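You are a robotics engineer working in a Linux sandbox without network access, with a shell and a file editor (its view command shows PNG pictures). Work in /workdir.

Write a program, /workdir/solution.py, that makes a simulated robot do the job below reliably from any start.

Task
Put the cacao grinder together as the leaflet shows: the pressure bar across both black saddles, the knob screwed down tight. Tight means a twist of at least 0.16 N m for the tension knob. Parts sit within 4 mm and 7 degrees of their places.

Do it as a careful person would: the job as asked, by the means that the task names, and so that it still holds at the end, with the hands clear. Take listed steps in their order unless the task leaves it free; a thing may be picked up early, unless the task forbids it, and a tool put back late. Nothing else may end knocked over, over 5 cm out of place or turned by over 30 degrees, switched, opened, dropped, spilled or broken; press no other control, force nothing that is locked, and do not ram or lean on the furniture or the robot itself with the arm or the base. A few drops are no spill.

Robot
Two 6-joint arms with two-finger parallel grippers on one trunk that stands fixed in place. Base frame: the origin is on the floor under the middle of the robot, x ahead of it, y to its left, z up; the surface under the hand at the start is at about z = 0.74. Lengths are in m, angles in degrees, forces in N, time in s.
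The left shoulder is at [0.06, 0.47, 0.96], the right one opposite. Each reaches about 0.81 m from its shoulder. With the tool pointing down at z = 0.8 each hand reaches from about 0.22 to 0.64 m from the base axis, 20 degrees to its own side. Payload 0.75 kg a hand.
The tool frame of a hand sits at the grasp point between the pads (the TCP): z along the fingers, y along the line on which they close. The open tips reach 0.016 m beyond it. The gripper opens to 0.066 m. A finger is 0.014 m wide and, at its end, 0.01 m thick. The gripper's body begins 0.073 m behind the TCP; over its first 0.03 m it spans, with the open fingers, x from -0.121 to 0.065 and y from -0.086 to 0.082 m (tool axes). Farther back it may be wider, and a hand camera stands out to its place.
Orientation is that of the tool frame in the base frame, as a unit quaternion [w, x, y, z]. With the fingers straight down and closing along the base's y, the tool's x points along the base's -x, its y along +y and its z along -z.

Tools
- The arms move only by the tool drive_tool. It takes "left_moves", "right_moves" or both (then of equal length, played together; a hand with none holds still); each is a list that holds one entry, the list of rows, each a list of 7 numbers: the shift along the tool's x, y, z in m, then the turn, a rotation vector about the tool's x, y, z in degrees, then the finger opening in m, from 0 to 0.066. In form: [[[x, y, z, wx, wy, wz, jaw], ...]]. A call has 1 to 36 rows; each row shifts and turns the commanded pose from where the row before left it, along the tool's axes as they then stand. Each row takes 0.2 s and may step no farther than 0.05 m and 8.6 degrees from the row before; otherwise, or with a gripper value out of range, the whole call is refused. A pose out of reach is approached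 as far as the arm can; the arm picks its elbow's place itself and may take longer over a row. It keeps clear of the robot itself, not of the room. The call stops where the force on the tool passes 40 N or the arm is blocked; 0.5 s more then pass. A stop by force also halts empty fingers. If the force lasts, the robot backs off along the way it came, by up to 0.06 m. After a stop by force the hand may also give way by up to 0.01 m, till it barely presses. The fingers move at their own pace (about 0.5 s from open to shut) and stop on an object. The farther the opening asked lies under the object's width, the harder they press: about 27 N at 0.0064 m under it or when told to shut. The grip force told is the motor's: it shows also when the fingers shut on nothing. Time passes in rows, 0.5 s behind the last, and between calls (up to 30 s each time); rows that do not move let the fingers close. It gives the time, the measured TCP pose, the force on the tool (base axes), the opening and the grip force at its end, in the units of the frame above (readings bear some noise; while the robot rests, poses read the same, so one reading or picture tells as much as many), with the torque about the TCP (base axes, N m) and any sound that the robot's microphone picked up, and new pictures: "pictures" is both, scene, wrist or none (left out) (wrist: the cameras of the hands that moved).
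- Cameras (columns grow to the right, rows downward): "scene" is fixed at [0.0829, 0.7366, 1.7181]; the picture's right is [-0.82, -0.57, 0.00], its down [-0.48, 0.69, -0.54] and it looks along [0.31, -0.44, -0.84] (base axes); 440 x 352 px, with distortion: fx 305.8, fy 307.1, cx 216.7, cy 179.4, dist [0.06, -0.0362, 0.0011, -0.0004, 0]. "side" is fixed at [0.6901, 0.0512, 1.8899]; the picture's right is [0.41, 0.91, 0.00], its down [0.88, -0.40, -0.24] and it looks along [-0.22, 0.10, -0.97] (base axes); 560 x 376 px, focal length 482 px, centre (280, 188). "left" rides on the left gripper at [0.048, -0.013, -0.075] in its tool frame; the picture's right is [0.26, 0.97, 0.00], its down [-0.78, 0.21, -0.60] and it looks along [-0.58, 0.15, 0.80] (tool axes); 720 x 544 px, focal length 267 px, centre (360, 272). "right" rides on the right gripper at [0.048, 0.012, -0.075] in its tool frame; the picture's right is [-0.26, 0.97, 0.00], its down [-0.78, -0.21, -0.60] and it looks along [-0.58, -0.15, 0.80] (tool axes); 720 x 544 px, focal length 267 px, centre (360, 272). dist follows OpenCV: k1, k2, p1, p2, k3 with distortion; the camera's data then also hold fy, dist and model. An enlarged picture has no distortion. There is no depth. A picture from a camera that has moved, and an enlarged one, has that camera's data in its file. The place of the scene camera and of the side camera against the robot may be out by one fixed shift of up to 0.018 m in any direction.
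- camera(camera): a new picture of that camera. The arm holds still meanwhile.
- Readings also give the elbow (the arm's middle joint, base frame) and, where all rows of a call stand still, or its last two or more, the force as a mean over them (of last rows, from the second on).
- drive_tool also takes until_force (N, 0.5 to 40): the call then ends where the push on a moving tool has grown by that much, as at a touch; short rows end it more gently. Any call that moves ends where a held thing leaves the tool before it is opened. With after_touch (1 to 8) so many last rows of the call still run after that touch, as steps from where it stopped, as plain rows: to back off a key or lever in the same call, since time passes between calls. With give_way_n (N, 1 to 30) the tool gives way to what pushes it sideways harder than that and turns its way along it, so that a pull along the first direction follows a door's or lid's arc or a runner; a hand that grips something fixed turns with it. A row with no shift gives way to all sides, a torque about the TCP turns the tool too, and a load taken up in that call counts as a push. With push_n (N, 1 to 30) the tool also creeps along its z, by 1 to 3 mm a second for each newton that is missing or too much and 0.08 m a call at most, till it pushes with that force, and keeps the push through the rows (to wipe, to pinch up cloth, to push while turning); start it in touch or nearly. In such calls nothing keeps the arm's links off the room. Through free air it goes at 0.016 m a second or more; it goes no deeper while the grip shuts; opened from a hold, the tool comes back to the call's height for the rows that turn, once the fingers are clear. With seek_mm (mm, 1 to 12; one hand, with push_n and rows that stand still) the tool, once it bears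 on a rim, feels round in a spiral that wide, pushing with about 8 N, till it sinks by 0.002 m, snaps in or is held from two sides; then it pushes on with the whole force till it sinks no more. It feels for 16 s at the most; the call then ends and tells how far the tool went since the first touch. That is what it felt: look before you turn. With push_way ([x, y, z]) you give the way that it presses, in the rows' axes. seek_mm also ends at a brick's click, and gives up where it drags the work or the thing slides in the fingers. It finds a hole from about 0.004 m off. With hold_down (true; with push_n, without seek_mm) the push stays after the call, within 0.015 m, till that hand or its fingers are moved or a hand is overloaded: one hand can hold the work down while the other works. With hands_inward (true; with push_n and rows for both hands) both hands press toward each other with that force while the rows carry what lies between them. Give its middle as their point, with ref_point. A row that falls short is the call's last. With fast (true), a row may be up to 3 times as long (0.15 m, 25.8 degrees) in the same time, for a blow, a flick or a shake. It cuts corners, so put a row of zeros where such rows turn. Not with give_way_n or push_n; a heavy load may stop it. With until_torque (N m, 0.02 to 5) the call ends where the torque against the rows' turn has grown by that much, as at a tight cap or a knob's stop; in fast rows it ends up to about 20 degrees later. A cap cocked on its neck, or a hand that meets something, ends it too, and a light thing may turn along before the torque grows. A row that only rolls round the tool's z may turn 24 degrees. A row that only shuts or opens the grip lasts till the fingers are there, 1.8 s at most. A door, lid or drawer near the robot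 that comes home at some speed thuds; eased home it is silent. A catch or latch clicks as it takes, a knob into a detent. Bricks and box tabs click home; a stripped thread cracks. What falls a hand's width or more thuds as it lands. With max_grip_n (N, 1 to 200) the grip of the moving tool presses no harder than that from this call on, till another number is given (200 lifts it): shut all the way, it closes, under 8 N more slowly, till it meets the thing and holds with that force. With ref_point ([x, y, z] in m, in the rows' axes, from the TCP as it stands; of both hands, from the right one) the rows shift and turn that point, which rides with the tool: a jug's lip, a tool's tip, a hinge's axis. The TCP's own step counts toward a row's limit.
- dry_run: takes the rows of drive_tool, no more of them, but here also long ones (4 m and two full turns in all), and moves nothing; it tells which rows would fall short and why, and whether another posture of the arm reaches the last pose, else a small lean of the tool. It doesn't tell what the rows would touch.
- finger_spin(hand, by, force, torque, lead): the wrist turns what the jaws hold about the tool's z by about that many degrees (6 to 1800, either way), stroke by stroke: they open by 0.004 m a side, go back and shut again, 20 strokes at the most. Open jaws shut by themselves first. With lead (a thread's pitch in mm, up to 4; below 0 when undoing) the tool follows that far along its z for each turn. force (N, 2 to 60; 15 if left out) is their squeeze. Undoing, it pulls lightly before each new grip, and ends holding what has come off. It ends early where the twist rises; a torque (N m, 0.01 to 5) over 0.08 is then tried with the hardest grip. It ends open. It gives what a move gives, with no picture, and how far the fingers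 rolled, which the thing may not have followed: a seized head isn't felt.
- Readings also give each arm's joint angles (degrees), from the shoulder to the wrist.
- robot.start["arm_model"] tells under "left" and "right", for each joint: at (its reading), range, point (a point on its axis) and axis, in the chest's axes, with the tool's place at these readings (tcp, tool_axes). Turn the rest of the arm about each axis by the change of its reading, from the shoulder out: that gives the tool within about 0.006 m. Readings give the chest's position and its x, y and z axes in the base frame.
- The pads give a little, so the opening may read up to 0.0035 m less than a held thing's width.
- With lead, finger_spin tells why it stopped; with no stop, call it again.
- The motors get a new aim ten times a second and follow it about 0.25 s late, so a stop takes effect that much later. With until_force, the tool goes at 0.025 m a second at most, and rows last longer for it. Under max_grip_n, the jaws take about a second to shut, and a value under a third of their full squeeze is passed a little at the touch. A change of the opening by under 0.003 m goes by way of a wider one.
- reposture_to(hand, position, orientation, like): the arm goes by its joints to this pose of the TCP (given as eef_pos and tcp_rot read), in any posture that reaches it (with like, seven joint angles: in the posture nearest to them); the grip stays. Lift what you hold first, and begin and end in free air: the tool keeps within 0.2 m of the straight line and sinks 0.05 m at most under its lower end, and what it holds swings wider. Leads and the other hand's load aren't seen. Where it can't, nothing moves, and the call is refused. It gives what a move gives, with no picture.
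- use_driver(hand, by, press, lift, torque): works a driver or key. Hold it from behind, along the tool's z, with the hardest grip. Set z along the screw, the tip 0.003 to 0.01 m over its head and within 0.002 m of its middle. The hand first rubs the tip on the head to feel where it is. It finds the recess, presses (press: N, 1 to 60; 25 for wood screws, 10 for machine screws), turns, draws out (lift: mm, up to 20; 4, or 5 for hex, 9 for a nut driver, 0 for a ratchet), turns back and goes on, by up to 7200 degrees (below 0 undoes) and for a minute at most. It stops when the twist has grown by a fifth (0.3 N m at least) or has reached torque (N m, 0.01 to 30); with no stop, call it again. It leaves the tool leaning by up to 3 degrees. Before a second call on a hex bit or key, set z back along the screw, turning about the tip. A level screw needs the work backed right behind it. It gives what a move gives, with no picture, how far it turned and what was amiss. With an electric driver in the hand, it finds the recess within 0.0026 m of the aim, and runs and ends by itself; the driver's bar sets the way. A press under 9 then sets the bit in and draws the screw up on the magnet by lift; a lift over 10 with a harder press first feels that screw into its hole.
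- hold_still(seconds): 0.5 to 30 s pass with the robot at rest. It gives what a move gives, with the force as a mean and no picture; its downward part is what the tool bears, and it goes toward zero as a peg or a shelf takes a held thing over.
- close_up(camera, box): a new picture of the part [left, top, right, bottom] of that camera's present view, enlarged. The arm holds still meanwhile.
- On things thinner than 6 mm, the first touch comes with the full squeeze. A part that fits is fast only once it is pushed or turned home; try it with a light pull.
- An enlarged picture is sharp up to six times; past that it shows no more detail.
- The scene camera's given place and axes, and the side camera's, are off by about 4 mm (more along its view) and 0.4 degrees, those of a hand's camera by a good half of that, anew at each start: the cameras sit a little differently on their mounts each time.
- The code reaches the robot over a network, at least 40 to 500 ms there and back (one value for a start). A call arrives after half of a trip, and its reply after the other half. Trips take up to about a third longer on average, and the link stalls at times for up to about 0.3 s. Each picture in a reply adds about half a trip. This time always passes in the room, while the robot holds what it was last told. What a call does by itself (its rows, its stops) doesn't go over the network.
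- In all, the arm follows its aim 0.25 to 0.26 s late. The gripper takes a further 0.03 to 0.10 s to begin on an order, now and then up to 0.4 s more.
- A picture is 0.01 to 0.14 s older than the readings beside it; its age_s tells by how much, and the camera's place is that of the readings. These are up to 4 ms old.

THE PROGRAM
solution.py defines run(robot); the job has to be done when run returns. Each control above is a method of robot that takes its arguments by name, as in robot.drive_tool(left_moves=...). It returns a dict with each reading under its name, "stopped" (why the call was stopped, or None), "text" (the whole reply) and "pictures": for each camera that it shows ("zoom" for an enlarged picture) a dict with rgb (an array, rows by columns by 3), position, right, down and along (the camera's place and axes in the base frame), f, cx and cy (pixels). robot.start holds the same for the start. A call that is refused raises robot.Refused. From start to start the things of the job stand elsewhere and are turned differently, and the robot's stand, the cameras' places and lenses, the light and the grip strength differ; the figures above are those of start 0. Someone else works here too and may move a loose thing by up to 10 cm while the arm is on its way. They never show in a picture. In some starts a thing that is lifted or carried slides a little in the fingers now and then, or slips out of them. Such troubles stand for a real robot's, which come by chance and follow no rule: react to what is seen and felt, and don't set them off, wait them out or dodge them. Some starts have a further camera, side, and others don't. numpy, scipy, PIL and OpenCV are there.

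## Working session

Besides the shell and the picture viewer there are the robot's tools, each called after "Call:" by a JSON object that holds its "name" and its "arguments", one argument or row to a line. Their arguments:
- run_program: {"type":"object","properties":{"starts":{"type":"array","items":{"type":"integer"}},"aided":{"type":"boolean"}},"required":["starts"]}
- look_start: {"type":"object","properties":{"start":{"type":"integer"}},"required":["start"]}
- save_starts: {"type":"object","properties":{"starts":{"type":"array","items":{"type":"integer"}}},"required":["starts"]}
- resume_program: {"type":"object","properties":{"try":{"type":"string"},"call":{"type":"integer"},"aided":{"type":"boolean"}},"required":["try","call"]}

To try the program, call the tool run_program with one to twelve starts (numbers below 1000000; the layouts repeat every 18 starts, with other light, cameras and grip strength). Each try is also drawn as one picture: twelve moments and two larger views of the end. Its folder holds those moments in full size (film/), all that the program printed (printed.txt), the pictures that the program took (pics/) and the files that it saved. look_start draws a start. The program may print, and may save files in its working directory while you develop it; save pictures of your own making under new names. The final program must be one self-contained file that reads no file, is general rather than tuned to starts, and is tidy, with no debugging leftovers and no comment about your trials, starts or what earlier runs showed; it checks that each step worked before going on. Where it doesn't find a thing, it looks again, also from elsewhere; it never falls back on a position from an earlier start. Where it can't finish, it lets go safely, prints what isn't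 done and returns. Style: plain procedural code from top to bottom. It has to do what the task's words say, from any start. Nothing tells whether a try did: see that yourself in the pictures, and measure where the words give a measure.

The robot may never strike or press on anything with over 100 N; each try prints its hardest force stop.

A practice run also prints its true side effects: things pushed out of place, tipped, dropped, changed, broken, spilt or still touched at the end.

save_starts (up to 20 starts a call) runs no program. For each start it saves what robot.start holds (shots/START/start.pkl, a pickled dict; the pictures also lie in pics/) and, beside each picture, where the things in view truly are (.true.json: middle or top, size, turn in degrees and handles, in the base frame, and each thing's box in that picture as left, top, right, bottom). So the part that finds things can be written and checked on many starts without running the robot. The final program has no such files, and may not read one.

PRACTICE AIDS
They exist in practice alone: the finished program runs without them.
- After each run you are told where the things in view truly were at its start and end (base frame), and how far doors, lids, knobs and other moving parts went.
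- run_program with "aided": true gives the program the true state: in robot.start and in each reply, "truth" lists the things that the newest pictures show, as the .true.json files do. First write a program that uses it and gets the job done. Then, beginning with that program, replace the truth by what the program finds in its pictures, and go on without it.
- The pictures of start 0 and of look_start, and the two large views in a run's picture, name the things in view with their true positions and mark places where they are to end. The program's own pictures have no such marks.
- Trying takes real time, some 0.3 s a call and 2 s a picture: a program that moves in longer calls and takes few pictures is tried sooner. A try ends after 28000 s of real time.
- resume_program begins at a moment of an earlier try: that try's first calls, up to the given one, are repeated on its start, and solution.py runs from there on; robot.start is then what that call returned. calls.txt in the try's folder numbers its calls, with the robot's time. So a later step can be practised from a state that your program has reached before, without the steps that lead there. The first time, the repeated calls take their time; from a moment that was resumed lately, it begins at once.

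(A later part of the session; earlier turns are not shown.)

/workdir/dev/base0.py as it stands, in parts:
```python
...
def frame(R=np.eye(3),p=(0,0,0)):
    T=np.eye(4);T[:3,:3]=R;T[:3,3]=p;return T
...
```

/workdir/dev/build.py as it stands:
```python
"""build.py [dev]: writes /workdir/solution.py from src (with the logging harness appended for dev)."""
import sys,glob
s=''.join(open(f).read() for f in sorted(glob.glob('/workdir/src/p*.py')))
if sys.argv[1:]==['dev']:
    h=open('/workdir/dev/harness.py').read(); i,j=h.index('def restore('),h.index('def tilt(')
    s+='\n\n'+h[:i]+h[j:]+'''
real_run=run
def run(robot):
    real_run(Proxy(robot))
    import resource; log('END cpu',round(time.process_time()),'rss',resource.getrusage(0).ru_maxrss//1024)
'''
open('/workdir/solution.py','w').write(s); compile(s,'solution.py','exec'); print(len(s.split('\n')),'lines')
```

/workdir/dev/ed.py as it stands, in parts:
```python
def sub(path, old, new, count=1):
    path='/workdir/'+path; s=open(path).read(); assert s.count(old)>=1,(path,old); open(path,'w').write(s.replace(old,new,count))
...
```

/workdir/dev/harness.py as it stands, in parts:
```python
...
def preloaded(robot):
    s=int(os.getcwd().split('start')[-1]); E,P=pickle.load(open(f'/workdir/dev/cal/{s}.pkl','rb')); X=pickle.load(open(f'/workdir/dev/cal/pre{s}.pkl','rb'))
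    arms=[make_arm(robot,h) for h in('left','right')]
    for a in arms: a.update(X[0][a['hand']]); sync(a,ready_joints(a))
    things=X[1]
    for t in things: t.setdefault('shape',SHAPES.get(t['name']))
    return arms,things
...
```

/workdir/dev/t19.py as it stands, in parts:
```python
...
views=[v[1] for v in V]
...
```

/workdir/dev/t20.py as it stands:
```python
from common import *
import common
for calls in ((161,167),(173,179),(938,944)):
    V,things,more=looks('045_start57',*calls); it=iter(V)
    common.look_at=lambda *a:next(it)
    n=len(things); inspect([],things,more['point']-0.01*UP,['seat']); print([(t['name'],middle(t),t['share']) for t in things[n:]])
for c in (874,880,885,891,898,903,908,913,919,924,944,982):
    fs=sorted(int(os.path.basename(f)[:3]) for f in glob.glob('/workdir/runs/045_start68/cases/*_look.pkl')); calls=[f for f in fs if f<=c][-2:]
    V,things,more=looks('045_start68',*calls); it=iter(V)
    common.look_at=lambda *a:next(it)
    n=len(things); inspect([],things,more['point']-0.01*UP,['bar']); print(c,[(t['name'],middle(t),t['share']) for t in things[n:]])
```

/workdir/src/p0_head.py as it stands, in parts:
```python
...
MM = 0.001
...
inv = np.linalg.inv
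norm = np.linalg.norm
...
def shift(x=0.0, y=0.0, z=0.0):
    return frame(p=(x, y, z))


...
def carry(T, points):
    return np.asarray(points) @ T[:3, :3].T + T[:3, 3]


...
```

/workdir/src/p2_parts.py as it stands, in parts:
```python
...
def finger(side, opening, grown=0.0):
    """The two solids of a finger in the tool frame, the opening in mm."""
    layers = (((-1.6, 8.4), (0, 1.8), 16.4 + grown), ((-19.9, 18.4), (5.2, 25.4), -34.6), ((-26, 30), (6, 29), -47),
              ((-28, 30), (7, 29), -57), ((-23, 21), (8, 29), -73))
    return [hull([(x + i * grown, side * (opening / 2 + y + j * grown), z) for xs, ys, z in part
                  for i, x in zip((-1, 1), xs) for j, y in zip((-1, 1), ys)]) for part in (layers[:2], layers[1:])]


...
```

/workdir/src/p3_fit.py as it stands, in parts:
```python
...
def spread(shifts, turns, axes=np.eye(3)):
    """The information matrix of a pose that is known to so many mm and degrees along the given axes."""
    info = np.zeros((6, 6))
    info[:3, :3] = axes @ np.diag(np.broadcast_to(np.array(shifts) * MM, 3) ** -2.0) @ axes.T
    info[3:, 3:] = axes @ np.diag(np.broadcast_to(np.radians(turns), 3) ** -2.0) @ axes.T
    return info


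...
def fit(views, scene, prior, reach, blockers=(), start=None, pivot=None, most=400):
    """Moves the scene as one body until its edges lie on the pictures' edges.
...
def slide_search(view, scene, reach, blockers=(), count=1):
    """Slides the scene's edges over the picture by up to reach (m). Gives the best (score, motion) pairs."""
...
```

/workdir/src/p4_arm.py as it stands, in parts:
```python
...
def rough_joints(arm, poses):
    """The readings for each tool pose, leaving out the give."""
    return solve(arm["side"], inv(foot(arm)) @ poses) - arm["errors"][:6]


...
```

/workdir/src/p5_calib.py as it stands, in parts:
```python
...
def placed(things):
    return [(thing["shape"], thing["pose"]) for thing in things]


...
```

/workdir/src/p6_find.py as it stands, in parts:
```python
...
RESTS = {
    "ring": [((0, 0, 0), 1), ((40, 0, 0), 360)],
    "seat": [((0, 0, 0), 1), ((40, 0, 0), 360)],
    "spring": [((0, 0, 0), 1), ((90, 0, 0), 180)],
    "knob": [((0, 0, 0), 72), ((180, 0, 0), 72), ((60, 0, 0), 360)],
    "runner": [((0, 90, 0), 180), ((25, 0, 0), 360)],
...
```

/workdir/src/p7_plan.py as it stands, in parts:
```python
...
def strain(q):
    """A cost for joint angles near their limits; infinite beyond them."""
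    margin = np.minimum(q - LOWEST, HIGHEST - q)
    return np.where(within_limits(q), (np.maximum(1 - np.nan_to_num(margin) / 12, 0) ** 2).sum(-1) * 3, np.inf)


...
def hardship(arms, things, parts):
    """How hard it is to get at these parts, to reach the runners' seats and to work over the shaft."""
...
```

```bash
cd /workdir; awk 'length>130{print FILENAME":"FNR": "$0}' src/*.py; cat src/p0_head.py src/p9_main.py
```

```text
src/p6_find.py:130:     board["pose"] = fit(views, placed([board]), spread((20, 20, 0.01), (0.001, 0.001, 3)), 0.012, placed(things))[0] @ board["pose"]
src/p7_plan.py:84:         parts += [(points, side / 2) for points in (fine[fine[:, 2] > 0], coarse[coarse[:, 2] <= 0], finger(side, 0)[0]["corners"])]
src/p7_plan.py:85:     return np.float32(np.vstack([points for points, _ in parts])), np.concatenate([[share] * len(points) for points, share in parts])
src/p7_plan.py:206:         costs = np.array([np.maximum(strain(q), strain(rough_joints(arm, shift(z=lift) @ tools))) for arm, q in zip(arms, joints)])
src/p7_plan.py:257:                 if good[i] and (not chosen or norm(spots[chosen] - spots[i], axis=1).min() > (0.025 if name == "cradle" else 0.05)):
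src/p7_plan.py:442:                 best = min(best, (cost + hardship(arms, later, parts), (later, hit, tools[pulls.argmin()])), key=lambda pair: pair[0])
src/p7_plan.py:455:     return (np.array([frame(p=point) for point in points]).reshape(-1, 1, 4, 4) @ turns @ [frame(p=-tip) for tip in tips]).reshape(-1, 4, 4)
src/p8_act.py:183:         starts += [slide @ turned for _, slide in slide_search(views[0], [(shape, turned @ T) for shape, T in scene], 8 * MM, blockers)]
src/p8_act.py:397:     return carry(arm["hold"] @ inv(target), np.r_[carry(target, shape["middle"])[:2], carry(target, shape["corners"])[:, 2].min()])
src/p9_main.py:114:     for view, yaw in itertools.product(views, range(-40, 41, 10) if thing["name"] == "base" else range(0, RESTS[thing["name"]][0][1], 10)):
"""Puts the cacao grinder together, steering by the hand cameras and shape models of the parts."""
import functools
import itertools

import cv2
import numpy as np
from scipy.spatial import ConvexHull
from scipy.spatial.transform import Rotation

cv2.setNumThreads(1)
MM = 0.001
UP = np.array([0.0, 0.0, 1.0])
inv = np.linalg.inv
norm = np.linalg.norm


# ---------------------------------------------------------------- poses

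def rot(x=0.0, y=0.0, z=0.0):
    """Rotation matrix of a rotation vector in degrees."""
    return cv2.Rodrigues(np.radians([x, y, z]))[0]


def rotvec(R):
    return Rotation.from_matrix(R[:3, :3]).as_rotvec(degrees=True)


def frame(R=None, p=(0, 0, 0)):
    T = np.eye(4)
    if R is not None:
        T[:3, :3] = R
    T[:3, 3] = p
    return T


def shift(x=0.0, y=0.0, z=0.0):
    return frame(p=(x, y, z))


def turn(x=0.0, y=0.0, z=0.0):
    return frame(rot(x, y, z))


def carry(T, points):
    return np.asarray(points) @ T[:3, :3].T + T[:3, 3]


def unit(v):
    return v / np.maximum(norm(v, axis=-1, keepdims=True), 1e-12)


def gap(A, B):
    """Distance and angle between two poses."""
    return norm(A[:3, 3] - B[:3, 3]), norm(rotvec(A[:3, :3].T @ B[:3, :3]))


def swing(a, b):
    """The shortest rotation that takes direction a to direction b."""
    axis = np.cross(a, b)
    if norm(axis) < 1e-9 and np.dot(a, b) < 0:
        axis = np.cross(a, [0.3, 0.5, 0.8])
    return rot(*unit(axis) * np.degrees(np.arctan2(norm(np.cross(a, b)), np.dot(a, b))))


# ---------------------------------------------------------------- searching

# Places of the hand, with its heading, slant and spin, from which the cameras take in the whole table.
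SURVEY = {
    "left": [(0.33, 0.46, 1.05, 0, 0, 0), (0.45, 0.35, 1.05, -70, 25, 80), (0.33, 0.28, 1.06, 0, -5, 0),
             (0.33, 0, 1.05, -60, 15, -60), (0.4, 0.1, 1.05, 10, 20, -20), (0.5, 0.08, 1.05, -40, 28, -40),
             (0.55, 0.3, 1.05, -20, 10, -20), (0.62, 0.14, 1.05, -30, 45, -150), (0.68, 0.42, 1.04, -5, 35, 160),
             (0.55, 0.62, 1.04, 0, 5, 0), (0.34, 0.68, 1.05, 10, 0, 10)],
    "right": [(0.33, -0.3, 1.05, 0, 0, 0), (0.33, -0.02, 1.05, 55, 12, 55), (0.4, -0.05, 1.05, 10, 25, 20),
              (0.52, -0.08, 1.05, 40, 28, 40), (0.55, -0.32, 1.04, 15, 5, 15), (0.64, -0.2, 1.05, 25, 40, 150),
              (0.42, -0.1, 1.05, 80, 25, -60)],
}


def board_end(arm, views):
    """How far to the left the board goes; a wall may stand close beyond it."""
    balance_colours(arm, views)
    green = np.uint8(mean_from_above(views, BOARD_TOP)[0][..., 1] > 0.5)
    return np.percentile(GRID[cv2.morphologyEx(green, cv2.MORPH_OPEN, np.ones((8, 8))) > 0][:, 1], 99)


def survey(arms, drawn_back):
    """Wide and enlarged views of the table from high above it. The arms start and end parked."""
    wide, sharp = [], []
    for arm in arms:
        arm["jaw"] = OPEN
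        for x, y, z, heading, slant, spin in SURVEY[arm["hand"]]:
            place = x - drawn_back, y if y < 0.5 else min(y, board_end(arm, wide) - 0.02), z
            follow(arm, [solve(arm["side"], frame(rot(z=heading) @ rot(y=-slant) @ DOWN @ rot(z=spin), place))], rest=2)
            wide.append(take_picture(arm))
            sharp += [enlarged(arm, box) for box in ((20, 0, 380, 272), (340, 0, 700, 272))]
        follow(arm, [ready_joints(arm)])
    return wide, sharp


def first_look(arms):
    """Calibrates the arms and gives the things on the table; none if the big ones are not found."""
    for drawn_back in (0, 0.03, 0.015):
        for arm in arms:
            arm["errors"] = USUAL_ERRORS
            sync(arm, ready_joints(arm))
        wide, sharp = survey(arms, drawn_back)
        for arm in arms:
            own = [view for view in wide if view["arm"] is arm]
            find_fingers(arm, own)
            balance_colours(arm, [place_view(view) for view in own])
        sharp = [place_view(view) for view in sharp]
        things, sightings = map_big_things(arms, wide, sharp)
        if all(sum(seen["thing"] is thing and seen["miss"] < 8 for seen in sightings) >= 3 for thing in things):
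            face_front(named(things, "base")[0], wide, things)
            find_fixtures(wide, wide + sharp, things)
            search_views(arms, things, wide, sharp)
            if missing(things):
                search(arms, things)
            return things
    return []


def forget(things, thing):
    things[:] = [other for other in things if other is not thing]


def inspect(arms, things, spot, names):
    """Looks closely at the spot from two sides, and adds the thing that lies there if it is of one of these kinds.

    Close views may disagree a little on where it is, so it is enough if each of them alone shows it clearly."""
    board, views = named(things, "board")[0], []
    radius = 0.012 + max(SHAPES[name]["reach"] for name in names)
    for _ in range(2):
        views += look_at(arms, things, spot + 0.01 * UP, radius, views)[1:]
    found = list(filter(None, (try_kind(name, spot, views, board, all_but(things), 0.28) for name in names)))
    for thing in found:
        alone = np.mean([refit(thing, [view], things, spread(2, 3), 3 * MM)[1] for view in views])
        thing["share"] = max(thing["share"], alone - 0.15)
    found.sort(key=doubt)
    if found and doubt(found[0]) < 0.5 and not any(overlap(found[0], other) for other in all_but(things)):
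        things.append({**found[0], "sure": True})


def search_views(arms, things, wide, sharp):
    """Adds the missing things that the views show, with a closer look at doubtful ones and at unexplained spots."""
    board = named(things, "board")[0]
    find_parts(wide, wide + sharp, things)
    for thing in [thing for thing in loose(things) if "share" in thing and not thing.get("sure")]:
        if doubt(thing) > 0.36:
            forget(things, thing)
            inspect(arms, things, np.r_[middle(thing)[:2], surface_at(board, middle(thing))], [thing["name"]])
        thing["sure"] = True
    if missing(things):
        looks = 0
        for spot in promising_spots(*stand_out(wide, board, all_but(things)), board, all_but(things)):
            names = set(kinds_by_colour(spot, wide + sharp, all_but(things))) & set(missing(things))
            if names and looks < 8 and not covered(spot, all_but(things)):
                inspect(arms, things, spot, sorted(names))
                looks += 1


def search(arms, things):
    """Surveys the whole table anew for the missing parts."""
    park(arms, things)
    search_views(arms, things, *survey(arms, 0.02))


def find_big_again(arms, things, thing):
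    """Looks around for the base, the drum or the cradle, and moves what rides on it along. Tells whether it is found."""
    riders, views, found = riders_of(thing, things), [], [(np.eye(4), 0.0)]
    firm = [thing] + named(riders[1:], "drum")
    blockers = placed(all_but(things, *riders))
    for _ in range(2):
        views += look_at(arms, things, middle(thing) * [1, 1, 0] + (BOARD_TOP + 0.06) * UP, 0.12, views)[:1]
    guesses = []
    for view, yaw in itertools.product(views, range(-40, 41, 10) if thing["name"] == "base" else range(0, RESTS[thing["name"]][0][1], 10)):
        motion = upright(thing["pose"], BOARD_TOP) @ turn(z=yaw) @ inv(thing["pose"])
        scene = [(shape, motion @ T) for shape, T in placed(firm)]
        guesses += [(score, slide @ motion) for score, slide in slide_search(view, scene, 0.12, blockers)]
    for _, motion in sorted(guesses, key=lambda guess: -guess[0])[:4]:
        for reach in (0.02, 0.005):
            motion = upright(motion @ thing["pose"], BOARD_TOP) @ inv(thing["pose"])
            scene = [(shape, motion @ T) for shape, T in placed(firm)]
            step, share, _ = fit(views, scene, spread((30, 30, 1), (0.2, 0.2, 10)), reach, blockers)
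            motion = step @ motion
        found.append((motion, share))
    motion, share = max(found, key=lambda pair: pair[1])
    for rider in riders if share > 0.4 else ():
        rider["pose"] = motion @ rider["pose"]
    return share > 0.4


def find_again(arms, things, thing):
    """Looks for a loose thing that isn't where it was thought to be."""
    if thing["name"] in ("drum", "cradle"):
        find_big_again(arms, things, thing)
        return
    forget(things, thing)
    spot, wide, sharp = middle(thing) * [1, 1, 0] + BOARD_TOP * UP, [], []
    for _ in range(2):
        views = look_at(arms, things, spot, 0.12, wide)
        wide, sharp = wide + views[:1], sharp + views[1:]
    if wide:
        search_views(arms, things, wide, sharp)


# ---------------------------------------------------------------- the job

def perched(thing, views, things):
    """The pose in which the views best show the part caught somewhere above its place, and its share of edges found."""
    shape, blockers, guesses = thing["shape"], placed(all_but(things, thing)), []
    for height, yaw in itertools.product(np.arange(0, 0.05, 0.008), range(0, 1 if thing["name"] in ROUND else 180, 12)):
        T = nudge(np.r_[0, 0, height, 0, 0, np.radians(yaw)], middle(thing)) @ thing["pose"]
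        guesses += [(score, slide @ T) for score, slide in slide_search(views[0], [(shape, T)], 0.012, blockers)]
    share, T = best_guess(shape, guesses, views[1:], views, blockers)
    if T is None:
        return thing["pose"], share
    motion, share = best_fit(views, [(shape, T)], spread(5, 10), 3 * MM, blockers)
    return motion @ T, share


def is_seated(arms, things, thing, goal, views):
    """Looks whether the part sits at the goal, from other sides too if these views don't show it there.

    If it is seen near the goal but out of place, that pose is kept. Gives None if it isn't seen at all."""
    before, thing["pose"], earlier = thing["pose"], goal, []
    needed = {"ring": 0.72, "runner": 0.42}.get(thing["name"], 0.46)
    for last in (False, False, False, True):
        views = earlier if last else views or look_at(arms, things, middle(thing), thing["shape"]["reach"] + 0.01, earlier)[1:]
        if not views:
            continue
        pose, share = perched(thing, views, things) if last else refit(thing, views, things, spread(2, 3), 3 * MM)
        coloured = thing["name"] not in LOOKS or has_its_colour({**thing, "pose": pose}, views, all_but(things, thing), 0.6)
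        if coloured and share > needed:
            if thing["name"] in ROUND + ("runner",):
                pose = pose @ turn(z=rotvec(inv(pose) @ goal)[2])
            distance, angle = gap(pose @ frame(p=thing["shape"]["middle"]), goal @ frame(p=thing["shape"]["middle"]))
            seated = distance < 4 * MM and angle < 7
            thing["pose"] = goal if seated and thing["name"] not in ("cradle", "runner") else pose
            return seated
        views, earlier = [], views + earlier
    thing["pose"] = before
    return None


def carry_out(plan, arms, things):
    """Makes one planned move, and keeps track of the part whatever becomes of it. Gives what went wrong, or None."""
    arm, thing = plan["arm"], plan["thing"]
    park(arms, things, but=arm)
    trouble = pick_up(plan, things) or put_down(plan, things)
    if not trouble and plan["final"] and thing["name"] == "knob":
        trouble = screw_down(arms, arm, thing, things)
        thing["seated"], thing["tight"] = trouble != "not there", not trouble
    elif not trouble:
        withdraw(arm, things, max(HOVER, plan["lift"] + 0.012))
    elif arm["held"] and holds(arm):
        lay_down(arm, arms, things)
    elif arm["held"]:
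        withdraw(arm, things, HOVER)
    if trouble in ("seat not there", "stuck"):
        find_big_again(arms, things, named(things, "base")[0])
    if trouble == "lies otherwise" or thing.get("seated"):
        return trouble
    if plan["final"] and thing["name"] != "knob" and norm((thing["pose"] - plan["to"])[:2, 3]) < 0.02:
        goal, views = shift(z=-plan["drop"]) @ plan["to"], [] if trouble else [take_picture(arm, corners_of(thing))]
        found = is_seated(arms, things, thing, goal, views)
        if found is False and views and follow_carrier(plan, views + [take_picture(arm)], things):
            found = is_seated(arms, things, thing, shift(z=-plan["drop"]) @ plan["to"], views)
        thing["seated"] = found
    elif trouble in ("not there", "slipped"):
        found = None
    else:
        found = check_lying(thing, [take_picture(arm, corners_of(thing))], things)
    if found is None:
        find_again(arms, things, thing)
    return trouble


def make_way(arms, things):
    """Sees to it that every part and every seat can be reached when its turn comes."""
    base, board = named(things, "base")[0], named(things, "board")[0]
    for _ in range(8):
        later, barring, tool = plan_pull(arms, things)
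        may_roll_off = [runner for runner in loose(things, "runner") if surface_at(board, middle(runner)) == TABLE]
        plans = (plan_move(arms, things, part, foreseen(later, part["name"])) for part in may_roll_off + barring)
        plan = next((plan for plan in plans if np.isfinite(plan["cost"])), None)
        if plan:
            carry_out(plan, arms, things)
        elif tool is not None and not barring:
            pull_base(arms, things, tool, (named(later, "base")[0]["pose"] - base["pose"])[:3, 3])
            find_big_again(arms, things, base)
        else:
            break
    for _ in range(8):
        plan = plan_fetch(arms, things)
        if not plan:
            break
        carry_out(plan, arms, things)


def fit_part(arms, things, name):
    """Brings one part of this kind to its seat. Tells whether it sits there."""
    troubles = []
    while len(troubles) < 14:
        if not loose(things, name):
            troubles += ["not found"] * 5
            search(arms, things)
            continue
        plan = min((plan_move(arms, things, part) for part in loose(things, name)), key=lambda option: option["cost"])
        if not np.isfinite(plan["cost"]) or troubles[-3:] == ["missed"] * 3:
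            if not troubles or name in ("drum", "cradle") or not drag(arms, things, plan["thing"]):
                find_again(arms, things, plan["thing"])
            troubles.append("out of reach")
            continue
        plan["insist"] = troubles[-2:] == ["lies otherwise"] * 2
        troubles.append(carry_out(plan, arms, things))
        if plan["thing"].get("seated"):
            if name == "scraper" and not loose(things, name):
                square_cradle(plan, arms, things)
            return True
    return False


def open_steps(things):
    return STEPS[sum(bool(thing.get("seated")) for thing in things):]


def work(arms, things):
    """Does what is left of the job, and ends with the hands empty and clear."""
    for arm in arms:
        sync(arm, arm["q"])
        if arm["held"]:
            lay_down(arm, arms, things)
    if not things:
        things += first_look(arms)
    if things:
        if open_steps(things) == STEPS:
            make_way(arms, things)
        for name in open_steps(things):
            if not fit_part(arms, things, name):
                break
        park(arms, things)


def run(robot):
    arms, things = [make_arm(robot, hand) for hand in ("left", "right")], []
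    for _ in range(4):
        try:
            work(arms, things)
            break
        except Exception as error:
            print("Interrupted:", error)
    if open_steps(things):
        print("Not done: these parts are not fitted:", ", ".join(open_steps(things)))
    elif not named(things, "knob")[0].get("tight"):
        print("Not done: the knob is not tight.")
    else:
        print("The grinder is put together and its knob is tight.")
```

```bash
cd /workdir; sed -n 126,132p src/p6_find.py; echo ...; sed -n 78,86p src/p7_plan.py; echo ...; sed -n 202,208p src/p7_plan.py; echo ...; sed -n 253,260p src/p7_plan.py; echo ...; sed -n 438,456p src/p7_plan.py; echo ...; sed -n 178,185p src/p8_act.py; echo ...; sed -n 393,398p src/p8_act.py; cat dev/ed.py
```

```text
        green |= norm(GRID - thing["pose"][:2, 3], axis=-1) < 0.04
    _, labels, stats, _ = cv2.connectedComponentsWithStats(cv2.morphologyEx(green, cv2.MORPH_CLOSE, np.ones((15, 15))))
    (x, y), sides, angle = cv2.minAreaRect(np.float32(GRID[labels == 1 + stats[1:, 4].argmax()]))
    board = make_thing("board", frame(rot(z=angle + 90 * (sides[0] < sides[1])), (x, y, BOARD_TOP)))
    board["pose"] = fit(views, placed([board]), spread((20, 20, 0.01), (0.001, 0.001, 3)), 0.012, placed(things))[0] @ board["pose"]
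    return board

...
    grown = [hull((solid["corners"] + 4 * MM * np.sign(solid["corners"] - solid["corners"].mean(0))) / MM) for solid in HAND_BODY]
    palm = skin(grown[:3], 6 * MM)
    palm = palm[(palm[:, 2] > np.where(palm[:, 0] < -0.034, -0.09, -0.072)) & (np.abs(palm[:, 1]) < 0.04)]
    parts = [(palm, 0), (skin(grown[:5], 14 * MM), 0), (skin(grown[5:], 24 * MM), 0)]
    for side in (1, -1):
        fine, coarse = skin(finger(side, 0)[:1], 3 * MM), skin(finger(side, 0), 8 * MM)
        parts += [(points, side / 2) for points in (fine[fine[:, 2] > 0], coarse[coarse[:, 2] <= 0], finger(side, 0)[0]["corners"])]
    return np.float32(np.vstack([points for points, _ in parts])), np.concatenate([[share] * len(points) for points, share in parts])

...
        downward = pose[2, :3] @ turned[..., :3, :3]
        twins, kinds = np.nonzero((downward[..., 2] < -0.3) & (np.abs(downward[..., 1]) < 0.55))
        tools = pose @ turned[twins, kinds]
        joints = [rough_joints(arm, tools) for arm in arms]
        costs = np.array([np.maximum(strain(q), strain(rough_joints(arm, shift(z=lift) @ tools))) for arm, q in zip(arms, joints)])
        costs += np.interp(tools[:, 2, 2], (-1, -0.69, -0.3), (0, 0.7, 9)) + 8 * tools[:, 2, 1] ** 2
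        costs += np.interp(np.nan_to_num(joints)[..., 2], *STRETCH)
...
            free = clearance_at(room, shift(z=1.5 * MM) @ poses, part_points(name)[::3])
            good = (free >= 8) & ((surface_at(board, outline) == BOARD_TOP).mean(1) > (0.6 if name == "cradle" else 0.99))
            chosen = []
            for i in np.argsort(-free - roomy, kind="stable"):
                if good[i] and (not chosen or norm(spots[chosen] - spots[i], axis=1).min() > (0.025 if name == "cradle" else 0.05)):
                    chosen.append(i)
            places += list(poses[chosen[:count]])
            costs += [cost] * len(chosen[:count])
...
            pulls += 4 * (tools[:, :3, 1] @ unit(way)) ** 2 + 4 * np.maximum(tools[:, 2, 2] + 0.6, 0)
            later = [{**base, "pose": steps[-1] @ base["pose"]} if thing is base else thing for thing in things]
            cost = 10 + 100 * distance + 6 * len(hit) + pulls.min()
            if cost < best[0]:
                best = min(best, (cost + hardship(arms, later, parts), (later, hit, tools[pulls.argmin()])), key=lambda pair: pair[0])
    return best[1]


def pressing_poses(thing):
    """Poses of the shut hand in which its fingertips touch a level spot on top of the thing."""
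    area, heights = top_view(thing)
    level = (heights > 0) & (heights - cv2.erode(heights, np.ones((7, 7)), borderValue=0) < 20)
    spots = np.argwhere(level[::6, ::6]) * 6
    points = np.column_stack([(spots + [area[0].start, area[1].start]) * MM + MAP_CORNER, heights[tuple(spots.T)] / 1e4])
    turns = np.array([frame(rot(z=heading) @ rot(y=-tilt) @ DOWN @ rot(z=spin)) for heading in range(-90, 91, 10)
                      for tilt in (15, 25, 35, 40, 45, 50) for spin in (-30, 0, 30, 150, 180, 210)])
    tips = PAD - np.outer(np.sign(turns[:, 2, 0]), 5 * MM * X)
    return (np.array([frame(p=point) for point in points]).reshape(-1, 1, 4, 4) @ turns @ [frame(p=-tip) for tip in tips]).reshape(-1, 4, 4)

...
    firm = [carrier] + named(riders_of(carrier, things)[1:], "drum")
    scene, blockers, starts = placed(firm), placed(all_but(things, *firm)), [np.eye(4)]
    prior = spread((2, 2, 0.6), (0.15, 0.15, 1)) if carrier["name"] == "base" else spread((2, 2, 0.6), (0.5, 0.5, 3))
    for yaw in (0,) if carrier["name"] == "base" else (0, 4, -4):
        turned = carrier["pose"] @ turn(z=yaw) @ inv(carrier["pose"])
        starts += [slide @ turned for _, slide in slide_search(views[0], [(shape, turned @ T) for shape, T in scene], 8 * MM, blockers)]
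    motion, share, _ = max((fit(views, scene, prior, 3 * MM, blockers, start) for start in starts), key=lambda found: found[1])
    if share > 0.4:
...

def lowest_point(arm, target):
    """The middle of the held part's underside at the target, in the tool's frame."""
    shape = arm["held"]["shape"]
    return carry(arm["hold"] @ inv(target), np.r_[carry(target, shape["middle"])[:2], carry(target, shape["corners"])[:, 2].min()])

def sub(path, old, new, count=1):
    path='/workdir/'+path; s=open(path).read(); assert s.count(old)>=1,(path,old); open(path,'w').write(s.replace(old,new,count))
def fn(path, name, new):
    """replace the top-level function"""
    import re
    path='/workdir/'+path; s=open(path).read(); i=s.index('\ndef '+name+'(')+1
    m=re.compile(r'\n\n\n(?=\S)|\n\Z').search(s,i); open(path,'w').write(s[:i]+new.strip('\n')+s[m.start():])
```

```bash
cd /workdir; cat > /tmp/w.py <<'EOF'
import sys; sys.path.insert(0,'/workdir/dev')
from ed import sub
sub('src/p6_find.py','''    board["pose"] = fit(views, placed([board]), spread((20, 20, 0.01), (0.001, 0.001, 3)), 0.012, placed(things))[0] @ board["pose"]
''','''    motion = fit(views, placed([board]), spread((20, 20, 0.01), (0.001, 0.001, 3)), 0.012, placed(things))[0]
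    board["pose"] = motion @ board["pose"]
''')
sub('src/p7_plan.py','''        parts += [(points, side / 2) for points in (fine[fine[:, 2] > 0], coarse[coarse[:, 2] <= 0], finger(side, 0)[0]["corners"])]
    return np.float32(np.vstack([points for points, _ in parts])), np.concatenate([[share] * len(points) for points, share in parts])
''','''        corners = finger(side, 0)[0]["corners"]
        parts += [(points, side / 2) for points in (fine[fine[:, 2] > 0], coarse[coarse[:, 2] <= 0], corners)]
    shares = np.concatenate([[share] * len(points) for points, share in parts])
    return np.float32(np.vstack([points for points, _ in parts])), shares
''')
sub('src/p7_plan.py','''        costs = np.array([np.maximum(strain(q), strain(rough_joints(arm, shift(z=lift) @ tools))) for arm, q in zip(arms, joints)])
''','''        lifted = [rough_joints(arm, shift(z=lift) @ tools) for arm in arms]
        costs = np.array([np.maximum(strain(low), strain(high)) for low, high in zip(joints, lifted)])
''')
sub('src/p7_plan.py','''            chosen = []
            for i in np.argsort(-free - roomy, kind="stable"):
                if good[i] and (not chosen or norm(spots[chosen] - spots[i], axis=1).min() > (0.025 if name == "cradle" else 0.05)):
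''','''            chosen, apart = [], 0.025 if name == "cradle" else 0.05
            for i in np.argsort(-free - roomy, kind="stable"):
                if good[i] and (not chosen or norm(spots[chosen] - spots[i], axis=1).min() > apart):
''')
sub('src/p7_plan.py','''                best = min(best, (cost + hardship(arms, later, parts), (later, hit, tools[pulls.argmin()])), key=lambda pair: pair[0])
''','''                cost += hardship(arms, later, parts)
                if cost < best[0]:
                    best = cost, (later, hit, tools[pulls.argmin()])
''')
sub('src/p7_plan.py','''    return (np.array([frame(p=point) for point in points]).reshape(-1, 1, 4, 4) @ turns @ [frame(p=-tip) for tip in tips]).reshape(-1, 4, 4)
''','''    places = np.array([frame(p=point) for point in points]).reshape(-1, 1, 4, 4)
    return (places @ turns @ [frame(p=-tip) for tip in tips]).reshape(-1, 4, 4)
''')
sub('src/p8_act.py','''        starts += [slide @ turned for _, slide in slide_search(views[0], [(shape, turned @ T) for shape, T in scene], 8 * MM, blockers)]
''','''        slides = slide_search(views[0], [(shape, turned @ T) for shape, T in scene], 8 * MM, blockers)
        starts += [slide @ turned for _, slide in slides]
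''')
sub('src/p8_act.py','''    return carry(arm["hold"] @ inv(target), np.r_[carry(target, shape["middle"])[:2], carry(target, shape["corners"])[:, 2].min()])
''','''    underside = np.r_[carry(target, shape["middle"])[:2], carry(target, shape["corners"])[:, 2].min()]
    return carry(arm["hold"] @ inv(target), underside)
''')
sub('src/p9_main.py','''    guesses = []
    for view, yaw in itertools.product(views, range(-40, 41, 10) if thing["name"] == "base" else range(0, RESTS[thing["name"]][0][1], 10)):
''','''    guesses, yaws = [], range(-40, 41, 10) if thing["name"] == "base" else range(0, RESTS[thing["name"]][0][1], 10)
    for view, yaw in itertools.product(views, yaws):
''')
EOF
python /tmp/w.py; python dev/lint.py; cp -r src bak/src_ctx14; cd dev; (time python t19.py) 2>&1 | tail -12; (time python t20.py) 2>&1 | tail -12
```

```text
unused top ['run'] dupes []
keys once ['down', 'along', 'position', 'cx', 'cy', 'stopped', 'ij', 'stable', 'zoom', 'not carried', 'jammed', 'not tight', 'not found', 'out of reach']
long []
seat 3 26 [np.int64(3), np.int64(3), np.int64(2)]
seat 8 26 [np.int64(3), np.int64(3), np.int64(3)]
spring 0 18 [np.int64(3), np.int64(5), np.int64(8)]
spring 3 18 [np.int64(3), np.int64(5), np.int64(8)]
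spring 8 18 [np.int64(3), np.int64(3), np.int64(8)]
knob 0 37 [np.int64(2), np.int64(5), np.int64(8)]
knob 3 37 [np.int64(2), np.int64(5), np.int64(8)]
knob 8 37 [np.int64(2), np.int64(5), np.int64(12)]

real	0m57.899s
user	0m56.946s
sys	0m0.912s
898 []
903 []
908 []
913 []
919 []
924 []
944 []
982 []

real	0m10.396s
user	0m10.062s
sys	0m0.300s
```

```bash
cd /workdir; python dev/build.py; wc -l solution.py; grep -n -i -E "truth|harness|open\(|imwrite|pickle" solution.py; cp solution.py bak/solution_tidy_a.py
```

```text
2707 lines
2706 solution.py
```

Call:
{"name": "run_program", "arguments": {
  "starts": [100,101,102,103,104]
}}

```text
start 100: the program ran to its end; ended at 1687 s after 1030 calls; force stops 1, the hardest at 40 N; side effects: none; picture: runs/049_start100/film.png
truly, at the start (base frame, m): grinder base middle [0.512, 0.11, 0.858], turned -90.0 degrees; grinder drum middle [0.557, 0.406, 0.79], turned -139.0 degrees; thrust ring middle [0.425, -0.031, 0.758], turned 1.0 degrees; runner cradle middle [0.583, -0.109, 0.783], turned 5.0 degrees; stone runner middle [0.373, 0.273, 0.78], turned -85.0 degrees; runner saddle middle [0.314, -0.135, 0.773], turned -109.0 degrees; drum scraper middle [0.396, -0.277, 0.759], turned 134.0 degrees; spring seat middle [0.675, 0.14, 0.744], turned -19.0 degrees; stone runner middle [0.393, 0.614, 0.766], turned 73.0 degrees; runner saddle middle [0.46, -0.337, 0.748], turned 1.0 degrees; drum scraper middle [0.4, -0.089, 0.759], turned 58.0 degrees; spring seat middle [0.306, 0.132, 0.758], turned 146.0 degrees; pressure bar middle [0.358, -0.16, 0.759], turned -90.0 degrees; pressure spring middle [0.305, 0.476, 0.764], turned 115.0 degrees; tension knob middle [0.485, -0.236, 0.766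], turned -94.0 degrees; runner rest middle [0.358, 0.41, 0.759], turned -90.0 degrees
truly, at the end (base frame, m): grinder base middle [0.424, 0.144, 0.858], turned -91.0 degrees; grinder drum middle [0.425, 0.144, 0.864], turned 121.0 degrees; thrust ring middle [0.425, 0.144, 0.882], turned -120.0 degrees; runner cradle middle [0.425, 0.144, 0.874], turned 89.0 degrees; stone runner middle [0.426, 0.195, 0.866], turned -91.0 degrees; runner saddle middle [0.425, 0.195, 0.889], turned -91.0 degrees; drum scraper middle [0.488, 0.143, 0.881], turned -1.0 degrees; spring seat middle [0.425, 0.144, 0.922], turned 136.0 degrees; stone runner middle [0.425, 0.092, 0.866], turned 89.0 degrees; runner saddle middle [0.423, 0.093, 0.889], turned -91.0 degrees; drum scraper middle [0.362, 0.145, 0.881], turned 179.0 degrees; spring seat middle [0.425, 0.144, 0.95], turned 11.0 degrees; pressure bar middle [0.425, 0.144, 0.913], turned -91.0 degrees; pressure spring middle [0.424, 0.144, 0.936], turned -108.0 degrees; tension knob middle [0.425, 0.144, 0.967], turned 147.0 degrees; runner rest middle [0.358, 0.41, 0.759], turned -90.0 degrees
The grinder is put together and its knob is tight.

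start 101: the program ran to its end; ended at 1733 s after 1006 calls; force stops 0; side effects: none; picture: runs/049_start101/film.png
truly, at the start (base frame, m): grinder base middle [0.469, 0.088, 0.858], turned -90.0 degrees; grinder drum middle [0.513, 0.416, 0.79], turned -104.0 degrees; thrust ring middle [0.505, 0.24, 0.758], turned 92.0 degrees; runner cradle middle [0.506, -0.127, 0.783], turned -90.0 degrees; stone runner middle [0.341, 0.483, 0.78], turned 24.0 degrees; runner saddle middle [0.411, -0.304, 0.773], turned -146.0 degrees; drum scraper middle [0.591, -0.284, 0.759], turned -31.0 degrees; spring seat middle [0.386, 0.259, 0.758], turned -150.0 degrees; stone runner middle [0.32, 0.197, 0.78], turned 74.0 degrees; runner saddle middle [0.374, -0.051, 0.773], turned -22.0 degrees; drum scraper middle [0.333, -0.295, 0.759], turned -1.0 degrees; spring seat middle [0.263, -0.104, 0.758], turned -135.0 degrees; pressure bar middle [0.316, -0.183, 0.759], turned -90.0 degrees; pressure spring middle [0.603, 0.143, 0.764], turned -118.0 degrees; tension knob middle [0.284, -0.014, 0.766], turned 13.0 degrees; green cutting board middle [0.429, 0.088, 0.747], turned -90.0 degrees
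truly, at the end (base frame, m): grinder base middle [0.469, 0.088, 0.858], turned -90.0 degrees; grinder drum middle [0.469, 0.088, 0.864], turned -107.0 degrees; thrust ring middle [0.469, 0.087, 0.882], turned -160.0 degrees; runner cradle middle [0.469, 0.088, 0.874], turned -91.0 degrees; stone runner middle [0.47, 0.139, 0.866], turned 89.0 degrees; runner saddle middle [0.468, 0.037, 0.889], turned -91.0 degrees; drum scraper middle [0.532, 0.087, 0.881], turned -1.0 degrees; spring seat middle [0.469, 0.088, 0.922], turned -60.0 degrees; stone runner middle [0.469, 0.037, 0.866], turned 89.0 degrees; runner saddle middle [0.47, 0.139, 0.889], turned -91.0 degrees; drum scraper middle [0.406, 0.089, 0.881], turned 179.0 degrees; spring seat middle [0.47, 0.088, 0.95], turned -95.0 degrees; pressure bar middle [0.469, 0.088, 0.913], turned -91.0 degrees; pressure spring middle [0.468, 0.089, 0.936], turned -10.0 degrees; tension knob middle [0.469, 0.088, 0.967], turned -146.0 degrees; runner rest middle [0.311, 0.386, 0.759], turned -89.0 degrees
The grinder is put together and its knob is tight.

start 102: the program ran to its end; ended at 1429 s after 794 calls; force stops 0; side effects: none; picture: runs/049_start102/film.png
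truly, at the start (base frame, m): grinder base middle [0.511, 0.306, 0.858], turned -91.0 degrees; grinder drum middle [0.598, 0.547, 0.79], turned 2.0 degrees; thrust ring middle [0.36, 0.3, 0.758], turned 151.0 degrees; runner cradle middle [0.543, 0.107, 0.783], turned 94.0 degrees; stone runner middle [0.324, 0.471, 0.78], turned -136.0 degrees; runner saddle middle [0.344, 0.192, 0.773], turned 40.0 degrees; drum scraper middle [0.3, 0.047, 0.759], turned 176.0 degrees; spring seat middle [0.393, 0.492, 0.758], turned 139.0 degrees; stone runner middle [0.401, 0.696, 0.78], turned -154.0 degrees; runner saddle middle [0.411, 0.033, 0.773], turned -91.0 degrees; drum scraper middle [0.566, -0.163, 0.745], turned -37.0 degrees; spring seat middle [0.395, 0.116, 0.758], turned 1.0 degrees; pressure bar middle [0.351, 0.039, 0.759], turned -91.0 degrees; pressure spring middle [0.322, 0.715, 0.764], turned 88.0 degrees; tension knob middle [0.419, -0.067, 0.766], turned -27.0 degrees; scraper holder middle [0.549, -0.055, 0.774], turned -91.0 degrees
truly, at the end (base frame, m): grinder base middle [0.511, 0.306, 0.858], turned -91.0 degrees; grinder drum middle [0.512, 0.306, 0.864], turned -96.0 degrees; thrust ring middle [0.512, 0.306, 0.882], turned -137.0 degrees; runner cradle middle [0.512, 0.306, 0.874], turned 89.0 degrees; stone runner middle [0.513, 0.356, 0.866], turned 89.0 degrees; runner saddle middle [0.511, 0.254, 0.889], turned -91.0 degrees; drum scraper middle [0.574, 0.304, 0.881], turned -1.0 degrees; spring seat middle [0.512, 0.306, 0.95], turned -42.0 degrees; stone runner middle [0.511, 0.255, 0.866], turned -91.0 degrees; runner saddle middle [0.514, 0.358, 0.889], turned 89.0 degrees; drum scraper middle [0.449, 0.307, 0.881], turned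 -2.0 degrees; spring seat middle [0.512, 0.306, 0.922], turned -5.0 degrees; pressure bar middle [0.512, 0.306, 0.913], turned -93.0 degrees; pressure spring middle [0.512, 0.306, 0.936], turned 104.0 degrees; tension knob middle [0.512, 0.306, 0.967], turned -34.0 degrees; runner rest middle [0.363, 0.609, 0.759], turned -91.0 degrees
The grinder is put together and its knob is tight.

start 103: the program ran to its end; ended at 1582 s after 964 calls; force stops 0; side effects: none; picture: runs/049_start103/film.png
truly, at the start (base frame, m): grinder base middle [0.466, 0.265, 0.858], turned -90.0 degrees; grinder drum middle [0.451, 0.489, 0.79], turned 175.0 degrees; thrust ring middle [0.315, 0.441, 0.758], turned 176.0 degrees; runner cradle middle [0.479, 0.033, 0.783], turned -177.0 degrees; stone runner middle [0.301, 0.671, 0.78], turned 49.0 degrees; runner saddle middle [0.361, 0.099, 0.773], turned -46.0 degrees; drum scraper middle [0.519, -0.162, 0.757], turned -64.0 degrees; spring seat middle [0.287, 0.168, 0.758], turned 176.0 degrees; stone runner middle [0.393, 0.667, 0.78], turned 39.0 degrees; runner saddle middle [0.395, -0.093, 0.773], turned -6.0 degrees; drum scraper middle [0.569, -0.177, 0.779], turned 150.0 degrees; spring seat middle [0.299, 0.215, 0.758], turned -159.0 degrees; pressure bar middle [0.316, -0.084, 0.759], turned -78.0 degrees; pressure spring middle [0.288, 0.092, 0.764], turned 125.0 degrees; tension knob middle [0.604, 0.192, 0.766], turned -9.0 degrees; scraper holder middle [0.514, -0.094, 0.774], turned -90.0 degrees
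truly, at the end (base frame, m): grinder base middle [0.421, 0.278, 0.858], turned -93.0 degrees; grinder drum middle [0.423, 0.278, 0.864], turned 178.0 degrees; thrust ring middle [0.423, 0.278, 0.882], turned -100.0 degrees; runner cradle middle [0.422, 0.278, 0.874], turned -94.0 degrees; stone runner middle [0.419, 0.226, 0.866], turned 87.0 degrees; runner saddle middle [0.418, 0.226, 0.889], turned -94.0 degrees; drum scraper middle [0.36, 0.282, 0.881], turned -3.0 degrees; spring seat middle [0.422, 0.277, 0.95], turned -8.0 degrees; stone runner middle [0.426, 0.327, 0.866], turned -94.0 degrees; runner saddle middle [0.425, 0.328, 0.889], turned -94.0 degrees; drum scraper middle [0.485, 0.274, 0.881], turned 176.0 degrees; spring seat middle [0.422, 0.278, 0.922], turned 160.0 degrees; pressure bar middle [0.422, 0.277, 0.913], turned -93.0 degrees; pressure spring middle [0.423, 0.278, 0.936], turned 121.0 degrees; tension knob middle [0.422, 0.278, 0.967], turned -23.0 degrees; runner rest middle [0.311, 0.565, 0.759], turned -90.0 degrees
The grinder is put together and its knob is tight.

start 104: the program ran to its end; ended at 2664 s after 1850 calls; force stops 1, the hardest at 40 N; side effects: none; picture: runs/049_start104/film.png
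truly, at the start (base frame, m): grinder base middle [0.561, 0.264, 0.858], turned -91.0 degrees; grinder drum middle [0.602, 0.58, 0.79], turned 101.0 degrees; thrust ring middle [0.721, 0.3, 0.744], turned 124.0 degrees; runner cradle middle [0.594, 0.048, 0.783], turned -91.0 degrees; stone runner middle [0.412, 0.606, 0.784], turned -91.0 degrees; runner saddle middle [0.522, -0.072, 0.773], turned 99.0 degrees; drum scraper middle [0.647, -0.146, 0.759], turned -81.0 degrees; spring seat middle [0.438, 0.413, 0.758], turned 95.0 degrees; stone runner middle [0.371, 0.465, 0.78], turned -163.0 degrees; runner saddle middle [0.569, -0.181, 0.766], turned 94.0 degrees; drum scraper middle [0.653, -0.059, 0.759], turned 53.0 degrees; spring seat middle [0.374, 0.202, 0.758], turned -122.0 degrees; pressure bar middle [0.394, -0.037, 0.759], turned -66.0 degrees; pressure spring middle [0.567, 0.396, 0.764], turned -69.0 degrees; tension knob middle [0.405, 0.131, 0.766], turned -91.0 degrees; scraper holder middle [0.601, -0.097, 0.774], turned -91.0 degrees
truly, at the end (base frame, m): grinder base middle [0.494, 0.276, 0.858], turned -84.0 degrees; grinder drum middle [0.494, 0.276, 0.864], turned 154.0 degrees; thrust ring middle [0.494, 0.276, 0.882], turned -48.0 degrees; runner cradle middle [0.495, 0.276, 0.874], turned -85.0 degrees; stone runner middle [0.499, 0.227, 0.866], turned 96.0 degrees; runner saddle middle [0.49, 0.328, 0.889], turned 95.0 degrees; drum scraper middle [0.433, 0.271, 0.881], turned 5.0 degrees; spring seat middle [0.495, 0.276, 0.922], turned 177.0 degrees; stone runner middle [0.491, 0.326, 0.866], turned 96.0 degrees; runner saddle middle [0.499, 0.226, 0.889], turned -85.0 degrees; drum scraper middle [0.557, 0.282, 0.881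], turned 4.0 degrees; spring seat middle [0.494, 0.277, 0.95], turned -144.0 degrees; pressure bar middle [0.495, 0.276, 0.913], turned -85.0 degrees; pressure spring middle [0.495, 0.278, 0.936], turned 44.0 degrees; tension knob middle [0.425, 0.067, 0.772], turned -74.0 degrees; runner rest middle [0.411, 0.567, 0.759], turned -91.0 degrees
Not done: these parts are not fitted: knob
```

```bash
cd /workdir; ls runs/049_start104 | head; cat runs/049_start104/printed.txt; wc -l runs/049_start104/calls.txt; head -5 runs/049_start104/calls.txt | cut -c1-200; grep -n -i -E "stop|thud|click|crack|spin" runs/049_start104/calls.txt | cut -c1-220 | head -60; ls runs/049_start104/pics | wc -l
```

```text
calls.txt
film
film.png
pics
printed.txt
solution.py
Not done: these parts are not fitted: knob
1850 runs/049_start104/calls.txt
1 0.8 s reposture_to
2 1.7 s reposture_to
3 3.5 s reposture_to
4 5.4 s reposture_to
5 6.9 s drive_tool
984
```

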